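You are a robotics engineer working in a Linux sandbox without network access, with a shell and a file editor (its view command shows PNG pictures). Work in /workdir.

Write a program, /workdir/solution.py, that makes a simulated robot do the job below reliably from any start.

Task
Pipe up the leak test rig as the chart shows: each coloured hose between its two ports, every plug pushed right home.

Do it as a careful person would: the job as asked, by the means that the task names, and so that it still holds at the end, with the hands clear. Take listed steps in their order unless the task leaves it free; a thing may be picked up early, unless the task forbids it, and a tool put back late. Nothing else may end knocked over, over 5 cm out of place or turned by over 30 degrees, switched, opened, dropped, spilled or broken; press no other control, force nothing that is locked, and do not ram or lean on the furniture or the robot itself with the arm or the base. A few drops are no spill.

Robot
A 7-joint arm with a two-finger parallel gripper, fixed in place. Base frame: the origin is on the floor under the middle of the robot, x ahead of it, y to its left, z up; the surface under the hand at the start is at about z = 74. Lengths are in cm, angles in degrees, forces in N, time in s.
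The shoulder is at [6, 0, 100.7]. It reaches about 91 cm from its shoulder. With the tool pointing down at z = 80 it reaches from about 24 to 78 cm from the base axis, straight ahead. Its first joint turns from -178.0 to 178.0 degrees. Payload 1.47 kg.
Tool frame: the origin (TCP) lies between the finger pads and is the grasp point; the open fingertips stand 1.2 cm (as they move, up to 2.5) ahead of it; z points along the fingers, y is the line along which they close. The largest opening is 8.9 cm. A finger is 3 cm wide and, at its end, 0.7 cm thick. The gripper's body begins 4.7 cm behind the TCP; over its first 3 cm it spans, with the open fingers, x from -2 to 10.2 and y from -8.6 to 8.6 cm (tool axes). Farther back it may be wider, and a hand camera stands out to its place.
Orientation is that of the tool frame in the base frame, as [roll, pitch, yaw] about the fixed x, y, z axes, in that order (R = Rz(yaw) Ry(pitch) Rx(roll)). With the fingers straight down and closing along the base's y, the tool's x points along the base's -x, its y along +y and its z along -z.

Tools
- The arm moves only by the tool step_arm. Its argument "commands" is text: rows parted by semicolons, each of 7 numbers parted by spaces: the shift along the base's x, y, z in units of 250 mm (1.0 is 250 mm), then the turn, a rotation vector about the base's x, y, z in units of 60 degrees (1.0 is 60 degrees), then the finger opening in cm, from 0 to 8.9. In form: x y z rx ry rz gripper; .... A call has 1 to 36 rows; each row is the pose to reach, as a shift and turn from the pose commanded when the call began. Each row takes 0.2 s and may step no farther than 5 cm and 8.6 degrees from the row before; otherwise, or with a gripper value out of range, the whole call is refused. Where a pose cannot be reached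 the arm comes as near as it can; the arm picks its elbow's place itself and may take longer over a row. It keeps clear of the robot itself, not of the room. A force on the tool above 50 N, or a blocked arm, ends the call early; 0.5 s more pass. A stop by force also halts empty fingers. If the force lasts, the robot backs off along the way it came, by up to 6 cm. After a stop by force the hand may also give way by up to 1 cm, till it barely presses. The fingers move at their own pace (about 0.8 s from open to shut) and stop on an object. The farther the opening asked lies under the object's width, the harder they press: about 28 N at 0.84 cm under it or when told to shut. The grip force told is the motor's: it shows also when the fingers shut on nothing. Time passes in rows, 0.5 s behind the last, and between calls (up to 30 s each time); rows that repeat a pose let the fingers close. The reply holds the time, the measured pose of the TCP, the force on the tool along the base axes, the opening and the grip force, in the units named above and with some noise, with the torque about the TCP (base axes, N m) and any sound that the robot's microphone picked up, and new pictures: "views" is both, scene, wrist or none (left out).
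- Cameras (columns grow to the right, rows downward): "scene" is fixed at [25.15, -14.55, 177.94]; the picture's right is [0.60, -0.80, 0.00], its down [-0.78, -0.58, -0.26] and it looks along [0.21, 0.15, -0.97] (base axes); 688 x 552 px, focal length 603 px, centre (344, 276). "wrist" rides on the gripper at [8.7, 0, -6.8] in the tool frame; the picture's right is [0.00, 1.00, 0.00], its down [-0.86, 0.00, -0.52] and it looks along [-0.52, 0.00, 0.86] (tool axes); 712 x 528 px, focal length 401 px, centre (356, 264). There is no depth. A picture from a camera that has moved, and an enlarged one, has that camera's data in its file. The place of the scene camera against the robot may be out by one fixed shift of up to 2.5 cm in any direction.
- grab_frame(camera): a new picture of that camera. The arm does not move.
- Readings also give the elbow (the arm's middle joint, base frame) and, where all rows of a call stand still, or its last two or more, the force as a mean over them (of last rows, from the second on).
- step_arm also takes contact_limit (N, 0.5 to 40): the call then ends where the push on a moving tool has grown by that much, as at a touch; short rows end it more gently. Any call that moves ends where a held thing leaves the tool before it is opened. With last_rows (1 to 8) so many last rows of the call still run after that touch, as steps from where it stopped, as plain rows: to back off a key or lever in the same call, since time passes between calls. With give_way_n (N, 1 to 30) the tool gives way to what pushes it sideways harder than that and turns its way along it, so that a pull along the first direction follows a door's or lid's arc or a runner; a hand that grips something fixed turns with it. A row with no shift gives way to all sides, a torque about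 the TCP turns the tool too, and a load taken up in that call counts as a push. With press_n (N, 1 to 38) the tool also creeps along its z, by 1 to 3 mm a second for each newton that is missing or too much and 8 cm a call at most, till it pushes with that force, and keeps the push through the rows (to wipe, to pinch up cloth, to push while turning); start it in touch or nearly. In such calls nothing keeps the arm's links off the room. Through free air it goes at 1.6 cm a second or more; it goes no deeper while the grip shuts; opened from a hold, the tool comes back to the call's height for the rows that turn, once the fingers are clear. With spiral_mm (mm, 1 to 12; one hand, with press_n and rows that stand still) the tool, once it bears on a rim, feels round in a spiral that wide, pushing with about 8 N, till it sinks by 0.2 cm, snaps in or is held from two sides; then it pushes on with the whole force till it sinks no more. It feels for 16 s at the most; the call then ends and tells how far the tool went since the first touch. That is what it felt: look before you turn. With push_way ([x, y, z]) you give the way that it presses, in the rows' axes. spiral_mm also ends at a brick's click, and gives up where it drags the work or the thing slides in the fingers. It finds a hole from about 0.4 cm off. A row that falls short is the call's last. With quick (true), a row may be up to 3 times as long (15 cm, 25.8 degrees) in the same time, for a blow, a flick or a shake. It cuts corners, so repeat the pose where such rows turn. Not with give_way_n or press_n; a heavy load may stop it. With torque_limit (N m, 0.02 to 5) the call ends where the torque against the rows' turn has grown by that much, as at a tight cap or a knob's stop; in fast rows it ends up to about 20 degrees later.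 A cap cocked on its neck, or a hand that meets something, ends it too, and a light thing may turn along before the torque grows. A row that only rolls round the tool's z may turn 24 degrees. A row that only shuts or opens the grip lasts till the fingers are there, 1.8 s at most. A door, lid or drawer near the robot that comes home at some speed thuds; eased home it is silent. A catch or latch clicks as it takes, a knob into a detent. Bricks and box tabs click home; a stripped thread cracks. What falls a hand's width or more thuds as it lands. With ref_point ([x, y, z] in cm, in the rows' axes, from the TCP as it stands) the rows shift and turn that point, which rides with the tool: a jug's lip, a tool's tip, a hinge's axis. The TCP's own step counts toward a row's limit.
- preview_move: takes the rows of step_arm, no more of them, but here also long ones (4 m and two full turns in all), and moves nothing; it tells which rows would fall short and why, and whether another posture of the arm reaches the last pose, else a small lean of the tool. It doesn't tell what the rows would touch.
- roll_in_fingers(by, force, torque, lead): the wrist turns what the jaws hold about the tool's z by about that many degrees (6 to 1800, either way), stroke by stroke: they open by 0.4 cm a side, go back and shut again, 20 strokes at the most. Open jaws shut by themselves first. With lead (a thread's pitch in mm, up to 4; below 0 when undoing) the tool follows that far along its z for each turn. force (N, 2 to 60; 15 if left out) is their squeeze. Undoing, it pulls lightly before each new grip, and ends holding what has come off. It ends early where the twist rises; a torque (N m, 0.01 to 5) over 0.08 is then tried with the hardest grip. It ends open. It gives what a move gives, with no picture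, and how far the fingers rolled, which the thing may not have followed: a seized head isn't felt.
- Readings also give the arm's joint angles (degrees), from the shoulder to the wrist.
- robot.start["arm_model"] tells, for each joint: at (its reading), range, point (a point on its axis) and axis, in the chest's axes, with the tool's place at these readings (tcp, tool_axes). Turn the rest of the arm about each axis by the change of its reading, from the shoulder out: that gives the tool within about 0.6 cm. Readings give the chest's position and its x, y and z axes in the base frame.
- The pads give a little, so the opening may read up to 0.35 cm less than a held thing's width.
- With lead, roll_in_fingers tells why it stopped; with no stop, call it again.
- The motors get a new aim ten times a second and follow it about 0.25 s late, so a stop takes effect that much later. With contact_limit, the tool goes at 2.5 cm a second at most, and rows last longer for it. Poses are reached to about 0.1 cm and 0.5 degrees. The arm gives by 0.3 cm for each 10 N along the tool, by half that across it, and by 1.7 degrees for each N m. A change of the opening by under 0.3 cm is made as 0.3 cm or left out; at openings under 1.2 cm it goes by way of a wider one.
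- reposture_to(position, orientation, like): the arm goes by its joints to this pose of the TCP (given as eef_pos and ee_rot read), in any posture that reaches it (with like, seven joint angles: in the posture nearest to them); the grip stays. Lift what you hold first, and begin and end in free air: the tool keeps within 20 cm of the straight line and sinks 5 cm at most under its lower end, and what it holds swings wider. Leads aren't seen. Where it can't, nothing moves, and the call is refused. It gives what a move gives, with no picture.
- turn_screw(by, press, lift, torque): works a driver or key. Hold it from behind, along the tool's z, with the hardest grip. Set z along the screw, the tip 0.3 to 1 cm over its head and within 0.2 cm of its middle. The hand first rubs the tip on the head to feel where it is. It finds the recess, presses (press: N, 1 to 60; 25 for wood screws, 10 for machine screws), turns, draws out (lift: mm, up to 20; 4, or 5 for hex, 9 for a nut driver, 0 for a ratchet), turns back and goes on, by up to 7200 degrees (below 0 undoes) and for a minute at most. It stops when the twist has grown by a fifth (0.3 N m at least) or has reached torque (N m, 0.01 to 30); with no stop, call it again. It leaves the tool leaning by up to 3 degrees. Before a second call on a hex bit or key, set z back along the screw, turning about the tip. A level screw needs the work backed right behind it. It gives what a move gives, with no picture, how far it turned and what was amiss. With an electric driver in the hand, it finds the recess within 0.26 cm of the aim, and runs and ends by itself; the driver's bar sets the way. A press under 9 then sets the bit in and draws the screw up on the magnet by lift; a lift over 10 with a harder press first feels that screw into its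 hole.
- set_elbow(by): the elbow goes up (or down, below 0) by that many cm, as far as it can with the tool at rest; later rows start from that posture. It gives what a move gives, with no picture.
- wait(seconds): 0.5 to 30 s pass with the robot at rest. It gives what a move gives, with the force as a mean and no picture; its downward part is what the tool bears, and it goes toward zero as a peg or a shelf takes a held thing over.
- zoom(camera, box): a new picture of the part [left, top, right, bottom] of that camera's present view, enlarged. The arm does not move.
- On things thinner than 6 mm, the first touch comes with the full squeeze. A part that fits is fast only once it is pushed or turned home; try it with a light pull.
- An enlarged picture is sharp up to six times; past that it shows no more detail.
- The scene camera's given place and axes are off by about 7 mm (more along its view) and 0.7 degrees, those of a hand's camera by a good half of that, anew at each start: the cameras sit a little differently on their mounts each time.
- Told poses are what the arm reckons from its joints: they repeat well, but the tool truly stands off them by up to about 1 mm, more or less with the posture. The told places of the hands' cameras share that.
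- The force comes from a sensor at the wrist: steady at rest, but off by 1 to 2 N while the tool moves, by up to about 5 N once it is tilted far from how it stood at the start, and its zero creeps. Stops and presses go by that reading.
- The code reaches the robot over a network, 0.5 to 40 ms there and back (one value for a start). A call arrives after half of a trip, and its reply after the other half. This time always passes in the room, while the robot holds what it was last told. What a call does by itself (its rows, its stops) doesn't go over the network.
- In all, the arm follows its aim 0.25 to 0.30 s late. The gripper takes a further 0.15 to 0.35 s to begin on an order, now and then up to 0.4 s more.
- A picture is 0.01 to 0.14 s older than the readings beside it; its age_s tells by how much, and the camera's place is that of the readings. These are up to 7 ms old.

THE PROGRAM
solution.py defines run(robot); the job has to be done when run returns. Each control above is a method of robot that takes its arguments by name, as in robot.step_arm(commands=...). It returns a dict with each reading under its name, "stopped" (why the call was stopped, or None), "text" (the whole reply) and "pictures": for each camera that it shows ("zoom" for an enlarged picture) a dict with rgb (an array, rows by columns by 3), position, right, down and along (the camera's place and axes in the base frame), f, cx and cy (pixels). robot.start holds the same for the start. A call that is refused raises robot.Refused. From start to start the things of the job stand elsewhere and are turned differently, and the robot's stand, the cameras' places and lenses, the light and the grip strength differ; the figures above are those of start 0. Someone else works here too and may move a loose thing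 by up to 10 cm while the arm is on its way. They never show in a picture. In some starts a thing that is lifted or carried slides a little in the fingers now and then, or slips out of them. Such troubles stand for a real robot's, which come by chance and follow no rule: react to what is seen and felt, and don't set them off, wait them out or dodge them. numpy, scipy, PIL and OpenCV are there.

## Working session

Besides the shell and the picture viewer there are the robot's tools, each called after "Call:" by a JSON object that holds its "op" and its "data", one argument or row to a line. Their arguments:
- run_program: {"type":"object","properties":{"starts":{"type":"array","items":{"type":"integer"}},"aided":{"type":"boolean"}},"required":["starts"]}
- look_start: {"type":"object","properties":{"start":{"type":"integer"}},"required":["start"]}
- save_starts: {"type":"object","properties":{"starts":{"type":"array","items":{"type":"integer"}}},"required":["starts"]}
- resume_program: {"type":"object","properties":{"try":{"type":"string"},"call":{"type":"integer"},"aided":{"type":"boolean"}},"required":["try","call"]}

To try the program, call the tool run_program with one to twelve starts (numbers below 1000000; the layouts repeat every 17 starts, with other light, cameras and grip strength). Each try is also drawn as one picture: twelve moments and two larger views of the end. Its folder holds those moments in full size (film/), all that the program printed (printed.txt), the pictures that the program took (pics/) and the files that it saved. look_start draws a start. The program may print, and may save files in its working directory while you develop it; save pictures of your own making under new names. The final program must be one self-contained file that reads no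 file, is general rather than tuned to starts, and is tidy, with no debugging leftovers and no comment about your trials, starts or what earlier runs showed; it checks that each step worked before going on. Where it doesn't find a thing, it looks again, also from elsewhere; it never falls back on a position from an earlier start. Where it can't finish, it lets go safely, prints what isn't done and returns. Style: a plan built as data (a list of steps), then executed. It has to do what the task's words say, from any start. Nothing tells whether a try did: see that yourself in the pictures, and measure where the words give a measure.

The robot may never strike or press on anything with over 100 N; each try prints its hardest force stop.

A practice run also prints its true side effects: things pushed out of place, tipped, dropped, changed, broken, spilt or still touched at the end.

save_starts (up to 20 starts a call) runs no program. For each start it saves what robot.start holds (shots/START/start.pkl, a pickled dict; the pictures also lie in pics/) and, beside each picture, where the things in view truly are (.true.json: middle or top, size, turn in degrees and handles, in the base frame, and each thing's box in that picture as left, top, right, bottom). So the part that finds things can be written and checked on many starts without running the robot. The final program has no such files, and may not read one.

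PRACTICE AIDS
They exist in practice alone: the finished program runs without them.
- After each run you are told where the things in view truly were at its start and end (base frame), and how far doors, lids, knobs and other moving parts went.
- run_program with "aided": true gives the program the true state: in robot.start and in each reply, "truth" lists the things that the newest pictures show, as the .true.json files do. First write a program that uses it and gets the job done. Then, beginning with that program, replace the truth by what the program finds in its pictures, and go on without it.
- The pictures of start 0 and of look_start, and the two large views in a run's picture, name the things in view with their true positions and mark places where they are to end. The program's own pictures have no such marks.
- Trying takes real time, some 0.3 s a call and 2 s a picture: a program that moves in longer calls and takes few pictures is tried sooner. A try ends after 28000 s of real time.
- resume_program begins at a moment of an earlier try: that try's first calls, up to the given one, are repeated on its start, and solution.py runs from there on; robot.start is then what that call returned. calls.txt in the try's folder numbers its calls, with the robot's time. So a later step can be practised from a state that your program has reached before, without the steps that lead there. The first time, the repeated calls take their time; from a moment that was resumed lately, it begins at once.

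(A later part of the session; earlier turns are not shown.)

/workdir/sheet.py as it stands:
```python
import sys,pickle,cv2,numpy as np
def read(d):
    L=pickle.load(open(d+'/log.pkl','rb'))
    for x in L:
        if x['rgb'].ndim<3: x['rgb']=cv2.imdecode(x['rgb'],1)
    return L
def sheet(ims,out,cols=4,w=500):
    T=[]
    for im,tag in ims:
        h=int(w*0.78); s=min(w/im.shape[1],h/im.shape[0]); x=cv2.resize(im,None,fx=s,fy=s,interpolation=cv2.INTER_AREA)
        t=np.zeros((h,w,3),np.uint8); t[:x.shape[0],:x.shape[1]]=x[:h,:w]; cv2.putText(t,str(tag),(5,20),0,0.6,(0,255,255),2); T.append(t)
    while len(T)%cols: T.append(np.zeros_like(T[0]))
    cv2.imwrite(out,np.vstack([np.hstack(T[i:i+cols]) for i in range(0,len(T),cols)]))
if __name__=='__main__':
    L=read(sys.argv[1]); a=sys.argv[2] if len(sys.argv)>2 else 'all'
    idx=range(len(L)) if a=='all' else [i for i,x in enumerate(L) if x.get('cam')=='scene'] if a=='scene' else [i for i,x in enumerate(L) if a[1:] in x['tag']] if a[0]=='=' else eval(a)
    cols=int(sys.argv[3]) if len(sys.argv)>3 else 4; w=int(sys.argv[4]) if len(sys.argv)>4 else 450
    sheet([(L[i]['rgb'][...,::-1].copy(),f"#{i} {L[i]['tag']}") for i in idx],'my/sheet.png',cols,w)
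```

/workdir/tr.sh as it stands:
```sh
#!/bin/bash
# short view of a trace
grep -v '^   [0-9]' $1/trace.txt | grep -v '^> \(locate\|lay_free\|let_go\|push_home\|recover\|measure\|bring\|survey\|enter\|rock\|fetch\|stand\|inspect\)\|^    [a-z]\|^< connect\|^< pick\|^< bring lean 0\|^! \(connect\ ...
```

Call:
{"op": "run_program", "data": {
  "starts": [0,8,10,13],
  "aided": true
}}

```text
start 0: the program ran to its end; ended at 1381 s after 1026 calls; force stops 0; side effects: blue hose b is still touched; picture: runs/018_start0/film.png
truly, at the start (base frame, cm): blue air hose middle [39.6, 20.5, 74.5]; blue hose plug middle [30.5, 18.1, 74.7], turned -86.0 degrees; blue hose plug middle [30.8, 13.9, 74.7], turned -86.0 degrees; red air hose middle [41.1, -21.4, 74.3]; red hose plug middle [30.4, -19.5, 74.7], turned -64.0 degrees; red hose plug middle [32.2, -23.2, 74.7], turned -64.0 degrees; yellow air hose middle [44.0, 37.6, 74.3]; yellow hose plug middle [34.8, 43.2, 74.7], turned -110.0 degrees; yellow hose plug middle [33.4, 39.2, 74.7], turned -110.0 degrees; green air hose middle [51.8, 21.7, 74.3]; green hose plug middle [41.1, 22.8, 74.8], turned -85.0 degrees; green hose plug middle [41.5, 18.6, 74.8], turned -85.0 degrees; white air hose middle [43.6, -37.8, 74.3]; white hose plug middle [34.4, -32.3, 74.7], turned -109.0 degrees; white hose plug middle [33.0, -36.3, 74.7], turned -109.0 degrees
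truly, at the end (base frame, cm): blue air hose middle [53.1, 4.6, 92.4]; blue hose plug middle [55.5, 7.8, 79.6], turned -23.0 degrees; blue hose plug middle [53.8, 8.3, 95.7], turned -21.0 degrees; red air hose middle [48.4, 5.0, 80.8]; red hose plug middle [55.5, 2.8, 79.6], turned -11.0 degrees; red hose plug middle [45.7, -0.4, 79.2], turned 120.0 degrees; yellow air hose middle [50.1, 2.5, 88.5]; yellow hose plug middle [55.5, -2.2, 79.6], turned -63.0 degrees; yellow hose plug middle [45.7, 6.6, 79.2], turned 2.0 degrees; green air hose middle [50.7, -10.6, 83.3]; green hose plug middle [45.7, -17.2, 79.2], turned 6.0 degrees; green hose plug middle [55.5, -7.2, 79.6], turned 25.0 degrees; white air hose middle [53.3, -8.9, 85.4]; white hose plug middle [55.5, -12.2, 79.6], turned -38.0 degrees; white hose plug middle [45.7, -12.7, 79.2], turned -7.0 degrees; hose chart middle [78.3, -4.2, 87.3], turned -85.0 degrees
connect red OPEN: the plug did not snap in
connect red OPEN: the plug does not find the bore
connect red A: the plug cannot be reached
connect red A: the plug cannot be reached
connect green SENSE: something is under the fingers
connect green SENSE: something is under the fingers
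connect white D: no loose white plug was found
connect white D: no loose white plug was found
connect white D: the plug slipped out
connect red OPEN: the fingers did not shut on the plug alone
connect red OPEN: the fingers did not shut on the plug alone
connect red OPEN: the fingers did not shut on the plug alone
connect red OPEN: the fingers did not shut on the plug alone
connect white D: no loose white plug was found
connect white D: no loose white plug was found
WATCHDOG
filled 8 {'OPEN': 1.3999999999999995, 'SENSE': 0.5999999999999998} clock 1381.5 calls 1017 real 2107

start 8: the program ran to its end; ended at 1469 s after 1110 calls; force stops 0; side effects: none; picture: runs/018_start8/film.png
truly, at the start (base frame, cm): blue air hose middle [29.8, 65.6, 75.2]; blue hose plug middle [26.0, 60.4, 74.7], turned -40.0 degrees; blue hose plug middle [29.2, 57.6, 74.7], turned -41.0 degrees; red air hose middle [68.2, 30.3, 75.0]; red hose plug middle [60.1, 24.5, 74.9], turned 116.0 degrees; red hose plug middle [61.2, 22.2, 74.7], turned 144.0 degrees; yellow air hose middle [22.5, 72.5, 74.5]; yellow hose plug middle [11.7, 69.8, 74.8], turned -65.0 degrees; yellow hose plug middle [14.5, 65.5, 75.2], turned -63.0 degrees; green air hose middle [18.0, 68.2, 74.5]; green hose plug middle [14.0, 58.7, 74.7], turned -11.0 degrees; green hose plug middle [17.2, 57.3, 74.7], turned -12.0 degrees; white air hose middle [66.7, 23.0, 74.9]; white hose plug middle [66.1, 12.5, 74.8], turned 8.0 degrees; white hose plug middle [69.5, 12.7, 74.8], turned 4.0 degrees; hose chart middle [50.5, 65.2, 87.3], turned -41.0 degrees
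truly, at the end (base frame, cm): blue air hose middle [28.6, 45.3, 84.0]; blue hose plug middle [26.9, 44.6, 76.3], turned -7.0 degrees; blue hose plug middle [31.2, 49.0, 79.2], turned 46.0 degrees; red air hose middle [45.0, 42.4, 82.2]; red hose plug middle [39.7, 39.1, 79.2], turned -105.0 degrees; red hose plug middle [44.3, 48.3, 79.6], turned -29.0 degrees; yellow air hose middle [40.8, 46.0, 88.4]; yellow hose plug middle [47.9, 44.8, 79.6], turned 3.0 degrees; yellow hose plug middle [34.7, 44.1, 79.2], turned 38.0 degrees; green air hose middle [47.9, 35.8, 82.5]; green hose plug middle [51.4, 41.2, 79.6], turned -17.0 degrees; green hose plug middle [51.5, 27.2, 79.2], turned 44.0 degrees; white air hose middle [51.5, 37.9, 79.1]; white hose plug middle [41.9, 40.7, 75.6], turned 67.0 degrees; white hose plug middle [42.6, 42.1, 76.1], turned 84.0 degrees; hose chart middle [50.5, 65.2, 87.3], turned -41.0 degrees
connect blue IN: no loose blue plug was found
connect blue IN: no loose blue plug was found
connect blue IN: the fingers did not shut on the plug alone
connect blue IN: the fingers did not shut on the plug alone
connect blue IN: no loose blue plug was found
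connect green C: the fingers did not shut on the plug alone
connect white FILL: the plug is no longer where it was seen
connect white FILL: no loose white plug was found
connect white FILL: no loose white plug was found
connect white FILL: no loose white plug was found
connect white FILL: no loose white plug was found
connect white FILL: something is under the fingers
connect white FILL: no loose white plug was found
WATCHDOG
filled 7 {} clock 1469.0 calls 1101 real 2102

start 10: the program ran to its end; ended at 448 s after 339 calls; force stops 0; side effects: yellow hose b is still touched; blue hose is still touched; red hose is still touched; picture: runs/018_start10/film.png
truly, at the start (base frame, cm): blue air hose middle [20.9, 42.9, 74.8]; blue hose plug middle [14.0, 34.9, 74.7], turned -34.0 degrees; blue hose plug middle [17.5, 32.6, 74.7], turned -34.0 degrees; red air hose middle [43.9, 24.9, 77.8]; red hose plug middle [39.7, 17.1, 74.8], turned -35.0 degrees; red hose plug middle [43.4, 15.0, 74.7], turned -32.0 degrees; yellow air hose middle [6.4, 65.2, 74.3]; yellow hose plug middle [-0.8, 57.2, 74.7], turned -31.0 degrees; yellow hose plug middle [2.8, 55.1, 74.7], turned -31.0 degrees; green air hose middle [19.9, 47.1, 74.3]; green hose plug middle [10.2, 42.7, 74.7], turned -55.0 degrees; green hose plug middle [12.5, 39.2, 74.7], turned -55.0 degrees; white air hose middle [79.6, 15.0, 74.3]; white hose plug middle [68.9, 15.7, 74.7], turned -83.0 degrees; white hose plug middle [69.4, 11.5, 74.7], turned -83.0 degrees; hose chart middle [55.3, 60.0, 87.3], turned -52.0 degrees
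truly, at the end (base frame, cm): blue air hose middle [33.4, 43.2, 82.1]; blue hose plug middle [37.3, 48.3, 79.6], turned 32.0 degrees; blue hose plug middle [27.7, 45.5, 79.3], turned 13.0 degrees; red air hose middle [39.4, 44.9, 82.0]; red hose plug middle [40.8, 44.8, 79.7], turned -175.0 degrees; red hose plug middle [36.1, 35.6, 79.2], turned 55.0 degrees; yellow air hose middle [25.0, 37.4, 82.0]; yellow hose plug middle [32.9, 30.2, 75.0], turned 20.0 degrees; yellow hose plug middle [31.3, 40.4, 80.4], turned 13.0 degrees; green air hose middle [19.9, 47.1, 74.4]; green hose plug middle [10.2, 42.7, 74.8], turned -55.0 degrees; green hose plug middle [12.5, 39.3, 74.8], turned -54.0 degrees; white air hose middle [79.6, 15.0, 74.3]; white hose plug middle [68.9, 15.7, 74.7], turned -83.0 degrees; white hose plug middle [69.4, 11.5, 74.7], turned -83.0 degrees; hose chart middle [55.3, 60.0, 87.3], turned -52.0 degrees
connect red OPEN: the plug slipped out
connect red A: no loose red plug was found
connect red A: no loose red plug was found
 84, in go
    try: S.run(spy)
         ~~~~~^^^^^
  File "sol", line 1295, in run
  File "/workdir/spy.py", line 54, in g
    try: r=f(job,*a,**kw)
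           ~^^^^^^^^^^^^^
  File "sol", line 1232, in connect
  File "/workdir/spy.py", line 54, in g
    try: r=f(job,*a,**kw)
           ~^^^^^^^^^^^^^
  File "sol", line 1209, in push_home
  File "/workdir/spy.py", line 54, in g
    try: r=f(job,*a,**kw)
           ~^^^^^^^^^^^^^
  File "sol", line 1193, in rock_home
  File "sol", line 1188, in rock
  File "sol", line 1157, in press
  File "sol", line 259, in send
  File "/workdir/spy.py", line 15, in g
    try: r=f(**kw)
           ~^^^^^^
           ~~~~~~~~~~~~^^
Refused: row 1 steps farther than a row can; nothing moved

filled 4 {} clock 448.0 calls 338 real 674

start 13: the program ran to its end; ended at 474 s after 351 calls; force stops 0; side effects: yellow hose a is still touched; picture: runs/018_start13/film.png
truly, at the start (base frame, cm): blue air hose middle [28.2, 54.1, 74.3]; blue hose plug middle [19.0, 51.1, 74.7], turned -80.0 degrees; blue hose plug middle [19.8, 47.0, 74.7], turned -80.0 degrees; red air hose middle [67.2, 22.5, 74.5]; red hose plug middle [56.2, 22.0, 74.7], turned -77.0 degrees; red hose plug middle [57.9, 17.4, 74.8], turned -74.0 degrees; yellow air hose middle [17.1, 58.3, 74.7]; yellow hose plug middle [7.7, 53.0, 74.7], turned -47.0 degrees; yellow hose plug middle [10.5, 49.9, 74.7], turned -47.0 degrees; green air hose middle [20.2, 70.3, 74.3]; green hose plug middle [14.7, 61.0, 74.7], turned -19.0 degrees; green hose plug middle [18.7, 59.6, 74.7], turned -19.0 degrees; white air hose middle [58.1, 18.1, 74.3]; white hose plug middle [47.4, 17.0, 74.7], turned -74.0 degrees; white hose plug middle [48.7, 13.0, 74.7], turned -73.0 degrees
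truly, at the end (base frame, cm): blue air hose middle [35.5, 55.0, 86.6]; blue hose plug middle [40.8, 51.8, 79.7], turned -87.0 degrees; blue hose plug middle [31.2, 49.0, 79.3], turned 49.0 degrees; red air hose middle [38.2, 46.7, 83.5]; red hose plug middle [44.4, 48.3, 79.6], turned -26.0 degrees; red hose plug middle [39.7, 39.1, 79.2], turned 41.0 degrees; yellow air hose middle [39.8, 44.2, 89.1]; yellow hose plug middle [47.7, 44.8, 80.7], turned -28.0 degrees; yellow hose plug middle [34.7, 44.1, 79.2], turned 48.0 degrees; green air hose middle [20.2, 70.3, 74.3]; green hose plug middle [14.7, 61.0, 74.8], turned -19.0 degrees; green hose plug middle [18.7, 59.6, 74.7], turned -20.0 degrees; white air hose middle [59.9, 15.0, 74.3]; white hose plug middle [50.0, 19.2, 74.7], turned -104.0 degrees; white hose plug middle [50.0, 17.5, 74.7], turned -116.0 degrees; hose chart middle [60.6, 62.0, 87.3], turned -31.0 degrees
connect red OPEN: the plug slipped out
connect red OPEN: the plug does not find the bore
 84, in go
    try: S.run(spy)
         ~~~~~^^^^^
  File "sol", line 1295, in run
  File "/workdir/spy.py", line 54, in g
    try: r=f(job,*a,**kw)
           ~^^^^^^^^^^^^^
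  File "sol", line 1232, in connect
  File "/workdir/spy.py", line 54, in g
    try: r=f(job,*a,**kw)
           ~^^^^^^^^^^^^^
  File "sol", line 1209, in push_home
  File "/workdir/spy.py", line 54, in g
    try: r=f(job,*a,**kw)
           ~^^^^^^^^^^^^^
  File "sol", line 1193, in rock_home
  File "sol", line 1188, in rock
  File "sol", line 1157, in press
  File "sol", line 259, in send
  File "/workdir/spy.py", line 15, in g
    try: r=f(**kw)
           ~^^^^^^
           ~~~~~~~~~~~~^^
Refused: row 1 steps farther than a row can; nothing moved

filled 5 {} clock 474.2 calls 350 real 734
```

```bash
cd /workdir; for s in 0 8 10 13; do echo == $s; ./tr.sh runs/018_start$s 700; done
```

```text
== 0
< survey [55.49 -2.12 74.03] -90.0 mount[0.12 -0.48 -0.15][-0.05 0.07 0.02]
AIR:; blue [-16.0 -24.9 0.9] az-86 dip1 s1.00 | blue [-20.2 -25.2 0.9] az-86 dip1 s1.00; pick a42 r10 k6 cost4.7; lean -20; [-0.33 -0.03 3.10] ang44.0 y-0.035 s3.81 err[0.02 0.11 0.04] T7; enter 0.97 off[0.12 0.29 0.00] n4; rock 2.06 n6
IN:; blue [-8.4 -15.9 1.2] az-5 dip22 s0.95; pick a30 r32 k0 cost8.7; [-0.49 0.00 2.87] ang32.1 y0.000 s3.97 err[0.04 -0.04 0.06] T6; enter 0.88 off[-0.04 0.06 0.00] n4; rock 2.06 n11
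OPEN:; red [17.3 -25.2 1.0] az-65 dip1 s1.00 | red [21.0 -23.4 1.0] az-65 dip1 s1.00; pick a42 r0 k6 cost2.2; lean -20; [-0.27 0.11 2.98] ang44.3 y0.122 s3.54 err[-0.00 -0.16 0.07] T7; enter 0.96 off[-0.32 -0.42 0.00] n4; ! rock_home the plug did not snap in; > put_down None 
OPEN:; red [-3.6 -20.8 1.0] az-63 dip2 s1.00 | red [-12.4 -12.0 1.8] az-113 dip1 s0.94; pick a42 r0 k12 cost9.1; lean -20; [-0.24 0.16 2.87] ang44.2 y0.191 s3.56 err[0.03 -0.19 0.14] T11; ! enter the plug does not find the bore; > put_down None 
OPEN:; red [-8.3 -24.5 1.1] az-105 dip-0 s1.00 | red [-3.6 -6.2 1.7] az-5 dip-0 s1.00; pick a42 r-20 k0 op2.3 cost2.6; lean -20; [-0.52 -0.01 3.11] ang43.9 y-0.017 s3.53 err[-0.09 -0.09 0.13] T2; enter 1.40 off[0.14 -0.39 0.00] n4; rock 2.01 n5
A:; red [0.8 -32.8 -0.7] az-31 dip27 s0.98; ! fetch the plug cannot be reached
A:; red [0.7 -32.8 -0.7] az-31 dip25 s0.97; ! fetch the plug cannot be reached
A:; > unplug red OPEN ; [-0.54 -0.03 2.64] ang30.0 y-0.035 s3.34 err[0.03 0.06 0.15] T1; enter 0.90 off[-0.05 0.10 0.00] n4; rock 1.92 n5
A:; red [-17.4 -24.1 0.9] az-85 dip1 s1.00; pick a30 r10 k0 cost0.3; [-0.69 -0.04 2.83] ang32.3 y-0.052 s3.80 err[0.05 0.02 0.13] T1; enter 0.85 off[0.06 0.09 0.00] n4; rock 1.84 n5
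SHUT:; yellow [-45.4 -20.8 0.8] az-110 dip-0 s1.00 | yellow [-41.4 -22.2 0.8] az-110 dip-0 s1.00; pick a30 r0 k0 cost0.5; [-0.61 0.00 2.80] ang32.0 y0.000 s4.05 err[0.01 0.11 0.10] T1; enter 0.93 off[-0.00 0.06 0.00] n4; rock 2.00 n6
B:; yellow [1.5 -16.6 1.2] az15 dip20 s0.99; pick a30 r-10 k0 op2.3 cost3.5; [-0.58 -0.03 2.83] ang32.3 y-0.035 s3.54 err[0.03 -0.11 0.13] T8; enter 0.77 off[0.01 0.02 0.00] n4; rock 2.01 n18
SENSE:; green [-24.1 -14.3 0.9] az-79 dip-0 s0.98 | green [-20.8 -14.1 0.8] az-84 dip1 s0.98; pick a75 r10 k0 cost0.4; ! pick something is under the fingers; ! fetch something is under the fingers
SENSE:; green [-24.1 -14.3 0.9] az-79 dip-0 s0.99 | green [-20.8 -14.1 0.9] az-84 dip-1 s0.98; pick a105 r10 k0 cost2.2; ! pick something is under the fingers; ! fetch something is under the fingers
SENSE:; green [-24.1 -14.3 0.8] az-79 dip-0 s0.99 | green [-20.8 -14.1 0.8] az-84 dip0 s0.98; pick a75 r0 k0 cost0.9; > put_down None ; green [-27.0 -23.0 0.9] az-85 dip-0 s0.98 | green [-17.6 -18.7 0.9] az-58 dip1 s0.97; pick a30 r0 k0 cost0.4; [-0.46 -0.02 2.97] ang31.9 y-0.017 s3.16 err[0.03 -0.07 -0.14] T2; enter 1.55 off[0.40 -0.17 0.00] n4; rock 2.17 n5
C:; REFUSED reposture_to it found no way there; nothing moved; REFUSED reposture_to it found no way there; nothing moved; REFUSED reposture_to it found no way there; nothing moved; REFUSED reposture_to it found no way there; nothing moved; REFUSED reposture_to it found no way there; nothing moved; REFUSED reposture_to it found no way there; nothing moved; green [13.2 -35.3 -1.9] az-111 dip32 s0.94; pick a30 r-20 k0 cost0.5; [-0.59 0.00 2.80] ang32.3 y0.000 s0.00 err[0.04 -0.07 0.09] T5; enter 0.83 off[-0.06 0.06 0.00] n4; rock 2.00 n11
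FILL:; white [30.1 -21.2 0.8] az-109 dip0 s1.00 | white [34.1 -22.6 0.8] az-109 dip0 s1.00; pick a30 r0 k0 cost1.0; [-0.60 -0.00 2.77] ang32.2 y0.000 s0.00 err[0.01 0.02 0.01] T1; enter 1.02 off[0.01 0.04 0.00] n4; rock 2.06 n5
D:; REFUSED reposture_to it found no way there; nothing moved; REFUSED reposture_to it found no way there; nothing moved; REFUSED reposture_to it found no way there; nothing moved; ! locate no loose white plug was found; ! fetch no loose white plug was found
D:; ! locate no loose white plug was found; ! fetch no loose white plug was found
D:; > unplug white FILL ; [-0.33 -0.02 3.10] ang30.0 y-0.017 s2.93 err[-0.02 0.00 0.03] T3; enter 0.95 off[-0.01 0.12 0.00] n4; rock 2.08 n9
D:; white [-0.3 -19.1 1.2] az-92 dip18 s1.00; pick a42 r-32 k0 cost3.1; ! bring the plug slipped out
D:; white [5.6 -17.9 1.1] az-64 dip19 s0.98; pick a42 r0 k0 cost3.4; lean -20; [-0.23 -0.03 2.97] ang44.0 y-0.035 s3.92 err[-0.06 -0.09 0.09] T3; enter 0.92 off[0.04 0.13 0.00] n4; rock 2.04 n11; > check_ports ; lift blue 0.6 ('[0.01 -0.08 -0.03]', 1); lift blue 0.2 ('[0.01 -0.08 -0.03]', 1); lift red 0.3 ('[0.01 -0.08 -0.03]', 0); lift red 1.1 ('[0.01 -0.08 -0.03]', 1); lift yellow -0.2 ('[0.01 -0.08 -0.03]', 1); lift yellow -0.3 ('[0.01 -0.08 -0.03]', 1); lift green 0.2 ('[0.02 -0.08 -0.03]', 1); lift green 0.3 ('[0.01 -0.08 -0.03]', 0); lift white 0.3 ('[0.02 -0.08 -0.03]', 1); lift white None ('[0.02 -0.08 -0.03]', 1)
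AIR:; > unplug blue AIR ; lean -140; [-0.21 0.05 3.20] ang30.1 y0.035 s3.52 err[-0.08 0.08 0.05] T3; enter 0.95 off[-0.04 0.01 0.00] n4; rock 2.02 n5
OPEN:; > unplug red OPEN ; ! unplug the fingers did not shut on the plug alone
OPEN:; > unplug red OPEN ; ! unplug the fingers did not shut on the plug alone
OPEN:; > unplug red OPEN ; ! unplug the fingers did not shut on the plug alone
OPEN:; > unplug red OPEN ; ! unplug the fingers did not shut on the plug alone
D:; ! locate no loose white plug was found; ! fetch no loose white plug was found
D:; ! locate no loose white plug was found; ! fetch no loose white plug was found; > check_ports ; lift blue 0.5 ('[0.01 -0.08 -0.03]', 0); lift blue 0.2 ('[0.01 -0.08 -0.03]', 0); lift red 0.3 ('[0.01 -0.08 -0.03]', 0); lift red 1.4 ('[0.01 -0.08 -0.03]', 2); lift yellow -0.3 ('[0.01 -0.08 -0.03]', 1); lift yellow -0.2 ('[0.01 -0.08 -0.03]', 1); lift green 0.5 ('[0.02 -0.08 -0.03]', 1); lift green 0.3 ('[0.01 -0.08 -0.03]', 0); lift white 0.4 ('[0.02 -0.08 -0.03]', 1)
AIR:; > unplug blue AIR ; lean -140; [-0.20 0.00 3.27] ang30.4 y0.000 s3.76 err[-0.02 0.05 -0.03] T2; enter 0.96 off[-0.01 -0.00 0.00] n4; rock 1.99 n6
SENSE:; > unplug green SENSE ; [-0.33 -0.02 3.26] ang29.9 y-0.017 s3.87 err[0.01 0.12 0.03] T3; enter 0.89 off[-0.10 0.06 0.00] n4; rock 1.94 n5; > check_ports ; lift blue 0.7 ('[0.01 -0.08 -0.03]', 0); lift blue -0.0 ('[0.01 -0.08 -0.03]', 0); lift red 0.3 ('[0.01 -0.08 -0.03]', 0); lift red 1.4 ('[0.01 -0.08 -0.03]', 2); lift yellow -0.3 ('[0.01 -0.08 -0.03]', 1); lift yellow -0.2 ('[0.01 -0.08 -0.03]', 1); lift green 0.6 ('[0.02 -0.08 -0.03]', 1); lift green 0.3 ('[0.01 -0.08 -0.03]', 1); lift white 0.4 ('[0.02 -0.08 -0.03]', 1)
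AIR:; > unplug blue AIR ; 

== 8
< survey [47.92 44.83 73.98] -44.9 mount[0.23 -0.14 0.14][0.45 0.16 -0.20]
AIR:; blue [-22.4 -4.2 0.8] az-86 dip-0 s1.00 | blue [-26.6 -4.5 0.8] az-85 dip0 s1.00; pick a90 r10 k0 cost0.9; > put_down None ; blue [-24.5 -23.0 0.9] az-102 dip0 s1.00 | blue [-34.5 -18.3 0.9] az-156 dip1 s1.00; pick a30 r0 k0 cost4.5; [-0.60 -0.06 3.02] ang32.1 y-0.052 s3.78 err[-0.01 0.04 0.08] T1; enter 0.87 off[0.02 0.05 0.00] n4; rock 1.96 n6
IN:; ! locate no loose blue plug was found; ! fetch no loose blue plug was found
IN:; REFUSED reposture_to it found no way there; nothing moved; REFUSED reposture_to it found no way there; nothing moved; REFUSED reposture_to it found no way there; nothing moved; ! locate no loose blue plug was found; ! fetch no loose blue plug was found
IN:; > unplug blue AIR ; [-0.56 -0.02 2.81] ang30.0 y-0.017 s4.15 err[0.05 0.06 0.04] T0; enter 0.95 off[-0.02 0.09 0.00] n4; rock 2.06 n6
IN:; blue [-14.4 -15.0 2.3] az-90 dip69 s0.72; pick a42 r-60 k0 cost8.4; ! pick the fingers did not shut on the plug alone; ! fetch the fingers did not shut on the plug alone
IN:; blue [-15.9 -12.8 3.4] az-176 dip68 s0.91; pick a30 r-45 k6 cost7.9; ! pick the fingers did not shut on the plug alone; ! fetch the fingers did not shut on the plug alone
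IN:; > unplug blue AIR ; [-0.56 -0.03 2.64] ang29.8 y-0.035 s3.92 err[0.05 0.05 0.04] T1; enter 0.87 off[0.09 0.13 0.00] n4; rock 1.87 n6
IN:; ! locate no loose blue plug was found; ! fetch no loose blue plug was found
OPEN:; red [25.3 -6.5 0.6] az-81 dip-0 s0.97 | red [22.8 -5.7 0.8] az-105 dip-8 s0.93; pick a90 r0 k12 op2.3 sh1.0 cost3.7; > put_down None ; red [27.1 -23.0 0.9] az-62 dip1 s1.00 | red [30.6 -19.3 1.0] az-58 dip-4 s0.99; pick a36 r10 k0 cost1.7; [-0.40 -0.02 3.06] ang38.0 y-0.017 s4.12 err[0.04 0.04 0.02] T1; enter 0.90 off[-0.03 0.13 0.00] n4; rock 1.95 n5
A:; red [-1.1 -16.6 1.0] az-47 dip19 s1.00; pick a42 r32 k0 cost3.7; lean -20; [-0.13 -0.00 3.03] ang44.3 y-0.000 s3.74 err[0.07 0.07 0.01] T3; enter 0.89 off[0.03 0.04 0.00] n4; rock 1.95 n6
SHUT:; yellow [-43.4 -8.0 1.0] az-110 dip4 s1.00 | yellow [-38.4 -9.0 1.4] az-107 dip1 s1.00; pick a90 r-10 k0 cost1.6; > put_down None ; yellow [-38.5 -17.2 1.0] az-126 dip12 s1.00 | yellow [-46.7 -5.3 0.9] az-160 dip3 s0.95; pick a30 r0 k0 cost1.3; [-0.64 -0.05 2.69] ang32.3 y-0.070 s3.83 err[0.04 0.11 0.09] T1; enter 0.82 off[-0.10 0.13 0.00] n4; rock 1.83 n8
B:; yellow [-5.8 -18.3 1.3] az-4 dip26 s1.00; pick a30 r10 k0 cost1.1; [-0.49 -0.02 2.88] ang32.3 y-0.017 s3.92 err[0.04 -0.03 0.01] T2; enter 0.85 off[-0.04 0.06 0.00] n4; rock 1.94 n6
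SENSE:; green [-34.5 -17.0 1.0] az-109 dip-0 s0.98 | green [-31.6 -18.4 1.0] az-113 dip-0 s0.97; pick a36 r0 k0 cost1.4; [-0.45 -0.03 2.96] ang37.9 y-0.035 s3.50 err[-0.02 0.13 0.02] T5; enter 0.89 off[0.11 0.08 0.00] n4; rock 1.86 n8
C:; green [13.1 -20.4 2.3] az122 dip89 s0.75; pick a30 r90 k0 cost1.0; ! pick the fingers did not shut on the plug alone; ! fetch the fingers did not shut on the plug alone
C:; green [22.5 -18.6 0.9] az-3 dip6 s0.98; pick a36 r0 k0 cost1.5; [-0.34 -0.00 2.92] ang38.3 y0.000 s0.00 err[0.01 0.00 -0.03] T0; enter 0.85 off[0.03 -0.01 0.00] n4; rock 1.95 n7
FILL:; white [-3.8 -10.6 4.7] az4 dip16 s0.73; pick a36 r-10 k0 op2.3 cost6.7; ! pick the plug is no longer where it was seen; ! fetch the plug is no longer where it was seen
FILL:; ! locate no loose white plug was found; ! fetch no loose white plug was found
FILL:; REFUSED reposture_to it found no way there; nothing moved; REFUSED reposture_to it found no way there; nothing moved; REFUSED reposture_to it found no way there; nothing moved; REFUSED reposture_to it found no way there; nothing moved; REFUSED reposture_to it found no way there; nothing moved; REFUSED reposture_to it found no way there; nothing moved; ! locate no loose white plug was found; ! fetch no loose white plug was found
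FILL:; ! locate no loose white plug was found; ! fetch no loose white plug was found
FILL:; ! locate no loose white plug was found; ! fetch no loose white plug was found
FILL:; white [-2.2 -5.6 2.7] az-157 dip13 s0.76; pick a60 r-20 k12 cost9.5; ! pick something is under the fingers; ! fetch something is under the fingers
FILL:; ! locate no loose white plug was found; ! fetch no loose white plug was found
D:; 

== 10
< survey [44.25 41.26 73.96] -44.8 mount[-0.12 -0.05 -0.03][0.26 0.34 -0.13]
AIR:; blue [-17.0 -25.9 0.9] az-79 dip-0 s1.00 | blue [-12.9 -25.1 0.9] az-79 dip-0 s1.00; pick a42 r10 k0 cost1.6; lean -40; [-0.39 0.01 3.07] ang44.0 y0.017 s3.76 err[-0.04 0.10 0.04] T3; enter 0.99 off[-0.24 -0.07 0.00] n4; rock 1.93 n8
IN:; blue [-12.3 -15.8 1.1] az-14 dip19 s1.00; pick a30 r45 k0 op2.3 cost6.8; [-0.71 -0.00 3.18] ang32.2 y-0.000 s3.90 err[0.08 0.01 0.01] T3; enter 0.89 off[-0.03 0.04 0.00] n4; rock 2.00 n9
OPEN:; red [17.9 -19.4 0.9] az-77 dip-0 s1.00 | red [13.7 -20.5 0.9] az-79 dip3 s1.00; pick a90 r10 k0 cost1.1; > put_down None ; red [15.3 -22.3 0.9] az-104 dip-0 s1.00 | red [27.4 -22.8 1.3] az-77 dip-16 s1.00; pick a42 r10 k0 cost3.0; ! pick the plug slipped out; ! fetch the plug slipped out
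OPEN:; red [26.8 -24.4 1.2] az-73 dip-14 s1.00 | red [16.3 -22.3 1.2] az-103 dip-9 s1.00; pick a42 r-10 k6 cost3.7; lean -20; [-0.43 0.12 2.97] ang43.7 y0.139 s3.22 err[-0.01 0.04 0.03] T6; enter 0.95 off[-0.03 -0.10 0.00] n4; rock 1.98 n6
A:; ! locate no loose red plug was found; ! fetch no loose red plug was found
A:; ! locate no loose red plug was found; ! fetch no loose red plug was found
A:; > unplug red OPEN ; [-0.42 -0.00 2.59] ang30.1 y-0.000 s3.80 err[0.07 -0.02 0.07] T2; enter 0.94 off[0.14 0.08 0.00] n4; rock 1.91 n5
A:; red [5.5 -18.8 1.3] az-58 dip24 s1.00; pick a42 r0 k0 cost1.6; lean -20; [-0.30 0.01 2.78] ang44.4 y0.017 s3.81 err[-0.05 0.03 0.02] T2; enter 0.83 off[-0.04 -0.03 0.00] n4; rock 1.83 n6
SHUT:; yellow [-43.3 -20.7 0.8] az-76 dip-1 s1.00 | yellow [-39.3 -19.7 0.8] az-76 dip-0 s1.00; pick a42 r-10 k-12 op2.3 cost10.5; lean -20; [-0.49 -0.16 3.24] ang44.1 y-0.191 s2.90 err[-0.09 0.19 -0.03] T10; enter 0.94 off[-0.04 0.06 0.00] n4; REFUSED step_arm row 1 steps farther than a row can; nothing moved; 

== 13
< survey [47.83 44.68 73.99] -45.0 mount[-0.27 -0.03 -0.31][-0.05 -0.04 -0.12]
AIR:; blue [-25.0 -15.9 0.9] az-125 dip1 s1.00 | blue [-21.6 -18.3 0.9] az-124 dip0 s1.00; pick a75 r10 k0 cost0.3; > put_down None ; blue [-26.6 -20.8 0.9] az-108 dip0 s1.00 | blue [-24.1 -22.9 0.9] az-111 dip1 s1.00; pick a36 r0 k0 cost0.7; [-0.52 0.05 2.76] ang37.9 y0.070 s3.42 err[-0.07 -0.06 -0.01] T1; enter 0.88 off[-0.01 -0.01 0.00] n4; rock 1.79 n6
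IN:; blue [-26.7 -14.1 1.2] az172 dip18 s0.92; pick a30 r-20 k0 cost1.2; [-0.59 0.04 2.79] ang32.1 y0.052 s3.59 err[0.04 -0.08 0.03] T2; enter 1.24 off[0.15 -0.04 0.00] n4; rock 1.96 n7
OPEN:; red [21.9 -10.3 0.9] az-122 dip0 s1.00 | red [26.4 -12.3 0.9] az-119 dip4 s1.00; pick a75 r10 k0 cost0.5; > put_down None ; red [28.3 -8.6 0.9] az178 dip5 s1.00 | red [29.9 -14.4 1.3] az-172 dip0 s1.00; pick a42 r0 k0 cost1.8; ! pick the plug slipped out; ! fetch the plug slipped out
OPEN:; red [28.3 -8.6 0.9] az179 dip4 s1.00 | red [28.9 -13.9 0.9] az-173 dip1 s1.00; pick a36 r0 k0 cost5.0; [-0.33 0.03 3.02] ang38.1 y0.035 s3.51 err[-0.18 0.17 -0.08] T1; ! enter the plug does not find the bore; > put_down None 
OPEN:; red [-1.6 -18.9 0.9] az77 dip-0 s1.00 | red [-4.7 -19.6 1.0] az34 dip1 s0.99; pick a30 r-10 k0 cost1.2; [-0.67 0.06 2.87] ang31.8 y0.070 s3.58 err[-0.01 -0.03 0.02] T1; enter 0.92 off[-0.01 -0.05 0.00] n4; rock 2.04 n6
A:; red [5.4 -17.6 1.1] az6 dip15 s1.00; pick a42 r10 k0 cost1.4; lean -20; [-0.18 0.02 3.02] ang44.3 y0.017 s3.70 err[0.01 -0.01 0.00] T3; enter 0.88 off[-0.02 -0.02 0.00] n4; rock 1.97 n6
SHUT:; yellow [-34.2 -22.7 0.9] az-92 dip-0 s1.00 | yellow [-30.1 -22.6 0.9] az-91 dip0 s1.00; pick a30 r0 k0 cost0.3; [-0.74 0.03 2.75] ang32.0 y0.052 s3.69 err[0.03 -0.04 0.08] T1; enter 0.85 off[0.06 -0.01 0.00] n4; rock 1.90 n7
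B:; yellow [1.0 -15.9 1.0] az12 dip7 s1.00; pick a42 r10 k6 cost7.7; lean -20; [-0.21 0.16 2.95] ang44.3 y0.174 s3.78 err[0.07 -0.11 0.03] T7; enter 0.81 off[0.01 -0.07 0.00] n4; REFUSED step_arm row 1 steps farther than a row can; nothing moved; 
```

```bash
cd /workdir; python3 - <<'EOF'
import sheet
ims=[]
for s in (0,8,10,13):
    L=sheet.read(f'runs/018_start{s}')
    print(s,[(i,x['tag']) for i,x in enumerate(L) if x.get('cam')=='scene'][:45])
EOF
python3 sheet.py runs/018_start0 "[i for i,x in enumerate(L) if x.get('cam')=='scene'][4:29]" 5 380
```

```text
0 [(10, '31 /bring'), (12, '55 /connect'), (16, '72 /bring'), (18, '101 /connect'), (22, '119 /bring'), (24, '162 FAIL push_home'), (28, '187 /bring'), (30, '195 FAIL push_home'), (34, '222 /bring'), (36, '245 /connect'), (41, '267 /bring'), (43, '290 /connect'), (49, '311 /bring'), (51, '334 /connect'), (55, '352 /bring'), (57, '376 /connect'), (61, '393 /bring'), (63, '429 /connect'), (67, '441 FAIL pick'), (71, '457 FAIL pick'), (78, '498 /bring'), (80, '521 /connect'), (90, '555 /bring'), (92, '585 /connect'), (96, '602 /bring'), (98, '625 /connect'), (112, '659 FAIL locate'), (121, '681 FAIL locate'), (122, '692 /bring'), (124, '719 /connect'), (128, '736 FAIL bring'), (132, '755 /bring'), (134, '784 /connect'), (137, '803 /bring'), (139, '826 /connect'), (140, '834 FAIL unplug'), (141, '845 FAIL unplug'), (142, '856 FAIL unplug'), (143, '867 FAIL unplug'), (152, '891 FAIL locate'), (165, '922 FAIL locate'), (168, '942 /bring'), (170, '966 /connect'), (171, '977 /bring'), (173, '1000 /connect')]
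8 [(13, '49 /bring'), (15, '74 /connect'), (28, '108 FAIL locate'), (42, '146 FAIL locate'), (43, '158 /bring'), (45, '183 /connect'), (49, '198 FAIL pick'), (57, '226 FAIL pick'), (58, '241 /bring'), (60, '266 /connect'), (71, '293 FAIL locate'), (78, '330 /bring'), (80, '353 /connect'), (84, '372 /bring'), (86, '397 /connect'), (93, '434 /bring'), (95, '460 /connect'), (99, '477 /bring'), (101, '502 /connect'), (105, '520 /bring'), (107, '546 /connect'), (117, '576 FAIL pick'), (121, '595 /bring'), (123, '621 /connect'), (145, '677 FAIL pick'), (174, '750 FAIL locate'), (205, '833 FAIL locate'), (234, '906 FAIL locate'), (261, '969 FAIL locate'), (283, '1027 FAIL pick'), (310, '1095 FAIL locate')]
10 [(9, '29 /bring'), (11, '55 /connect'), (15, '72 /bring'), (17, '100 /connect'), (24, '132 FAIL pick'), (28, '153 /bring'), (30, '177 /connect'), (45, '213 FAIL locate'), (56, '238 FAIL locate'), (57, '249 /bring'), (59, '272 /connect'), (63, '288 /bring'), (65, '313 /connect'), (69, '331 /bring')]
13 [(13, '49 /bring'), (15, '74 /connect'), (21, '98 /bring'), (23, '124 /connect'), (30, '160 FAIL pick'), (34, '181 /bring'), (36, '189 FAIL push_home'), (40, '215 /bring'), (42, '239 /connect'), (46, '256 /bring'), (48, '281 /connect'), (52, '299 /bring'), (54, '325 /connect'), (58, '343 /bring')]
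```

View /workdir/my/sheet.png

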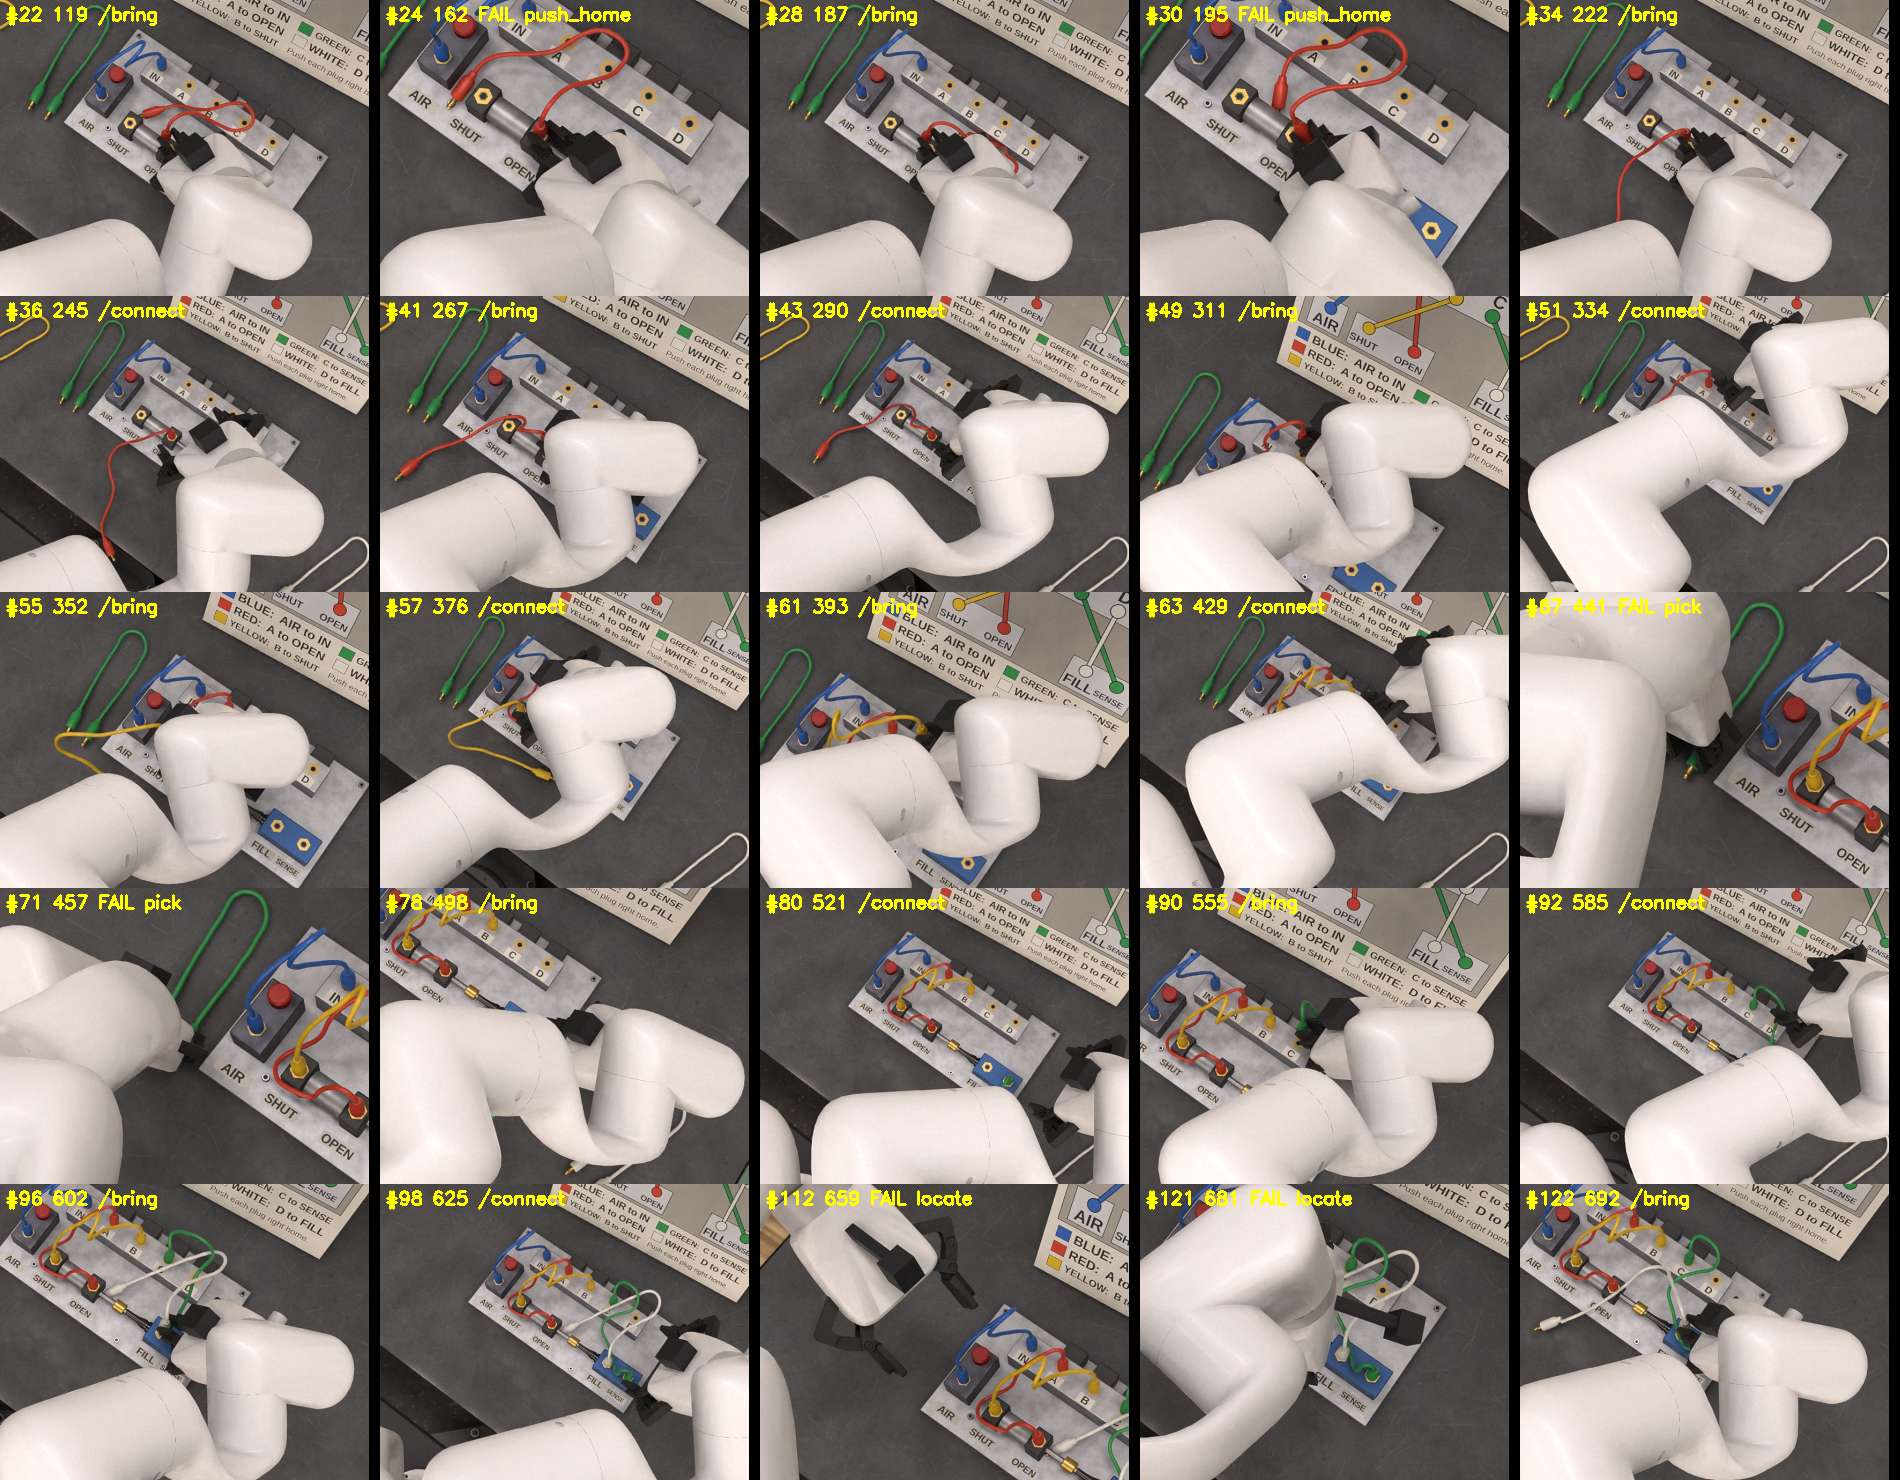

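```bash
cd /workdir; python3 sheet.py runs/018_start8 "[5,6,13,15,16,17,45,60,72,73,74,75,76,78,80,108]" 4 470
```

```text
(no output)
```

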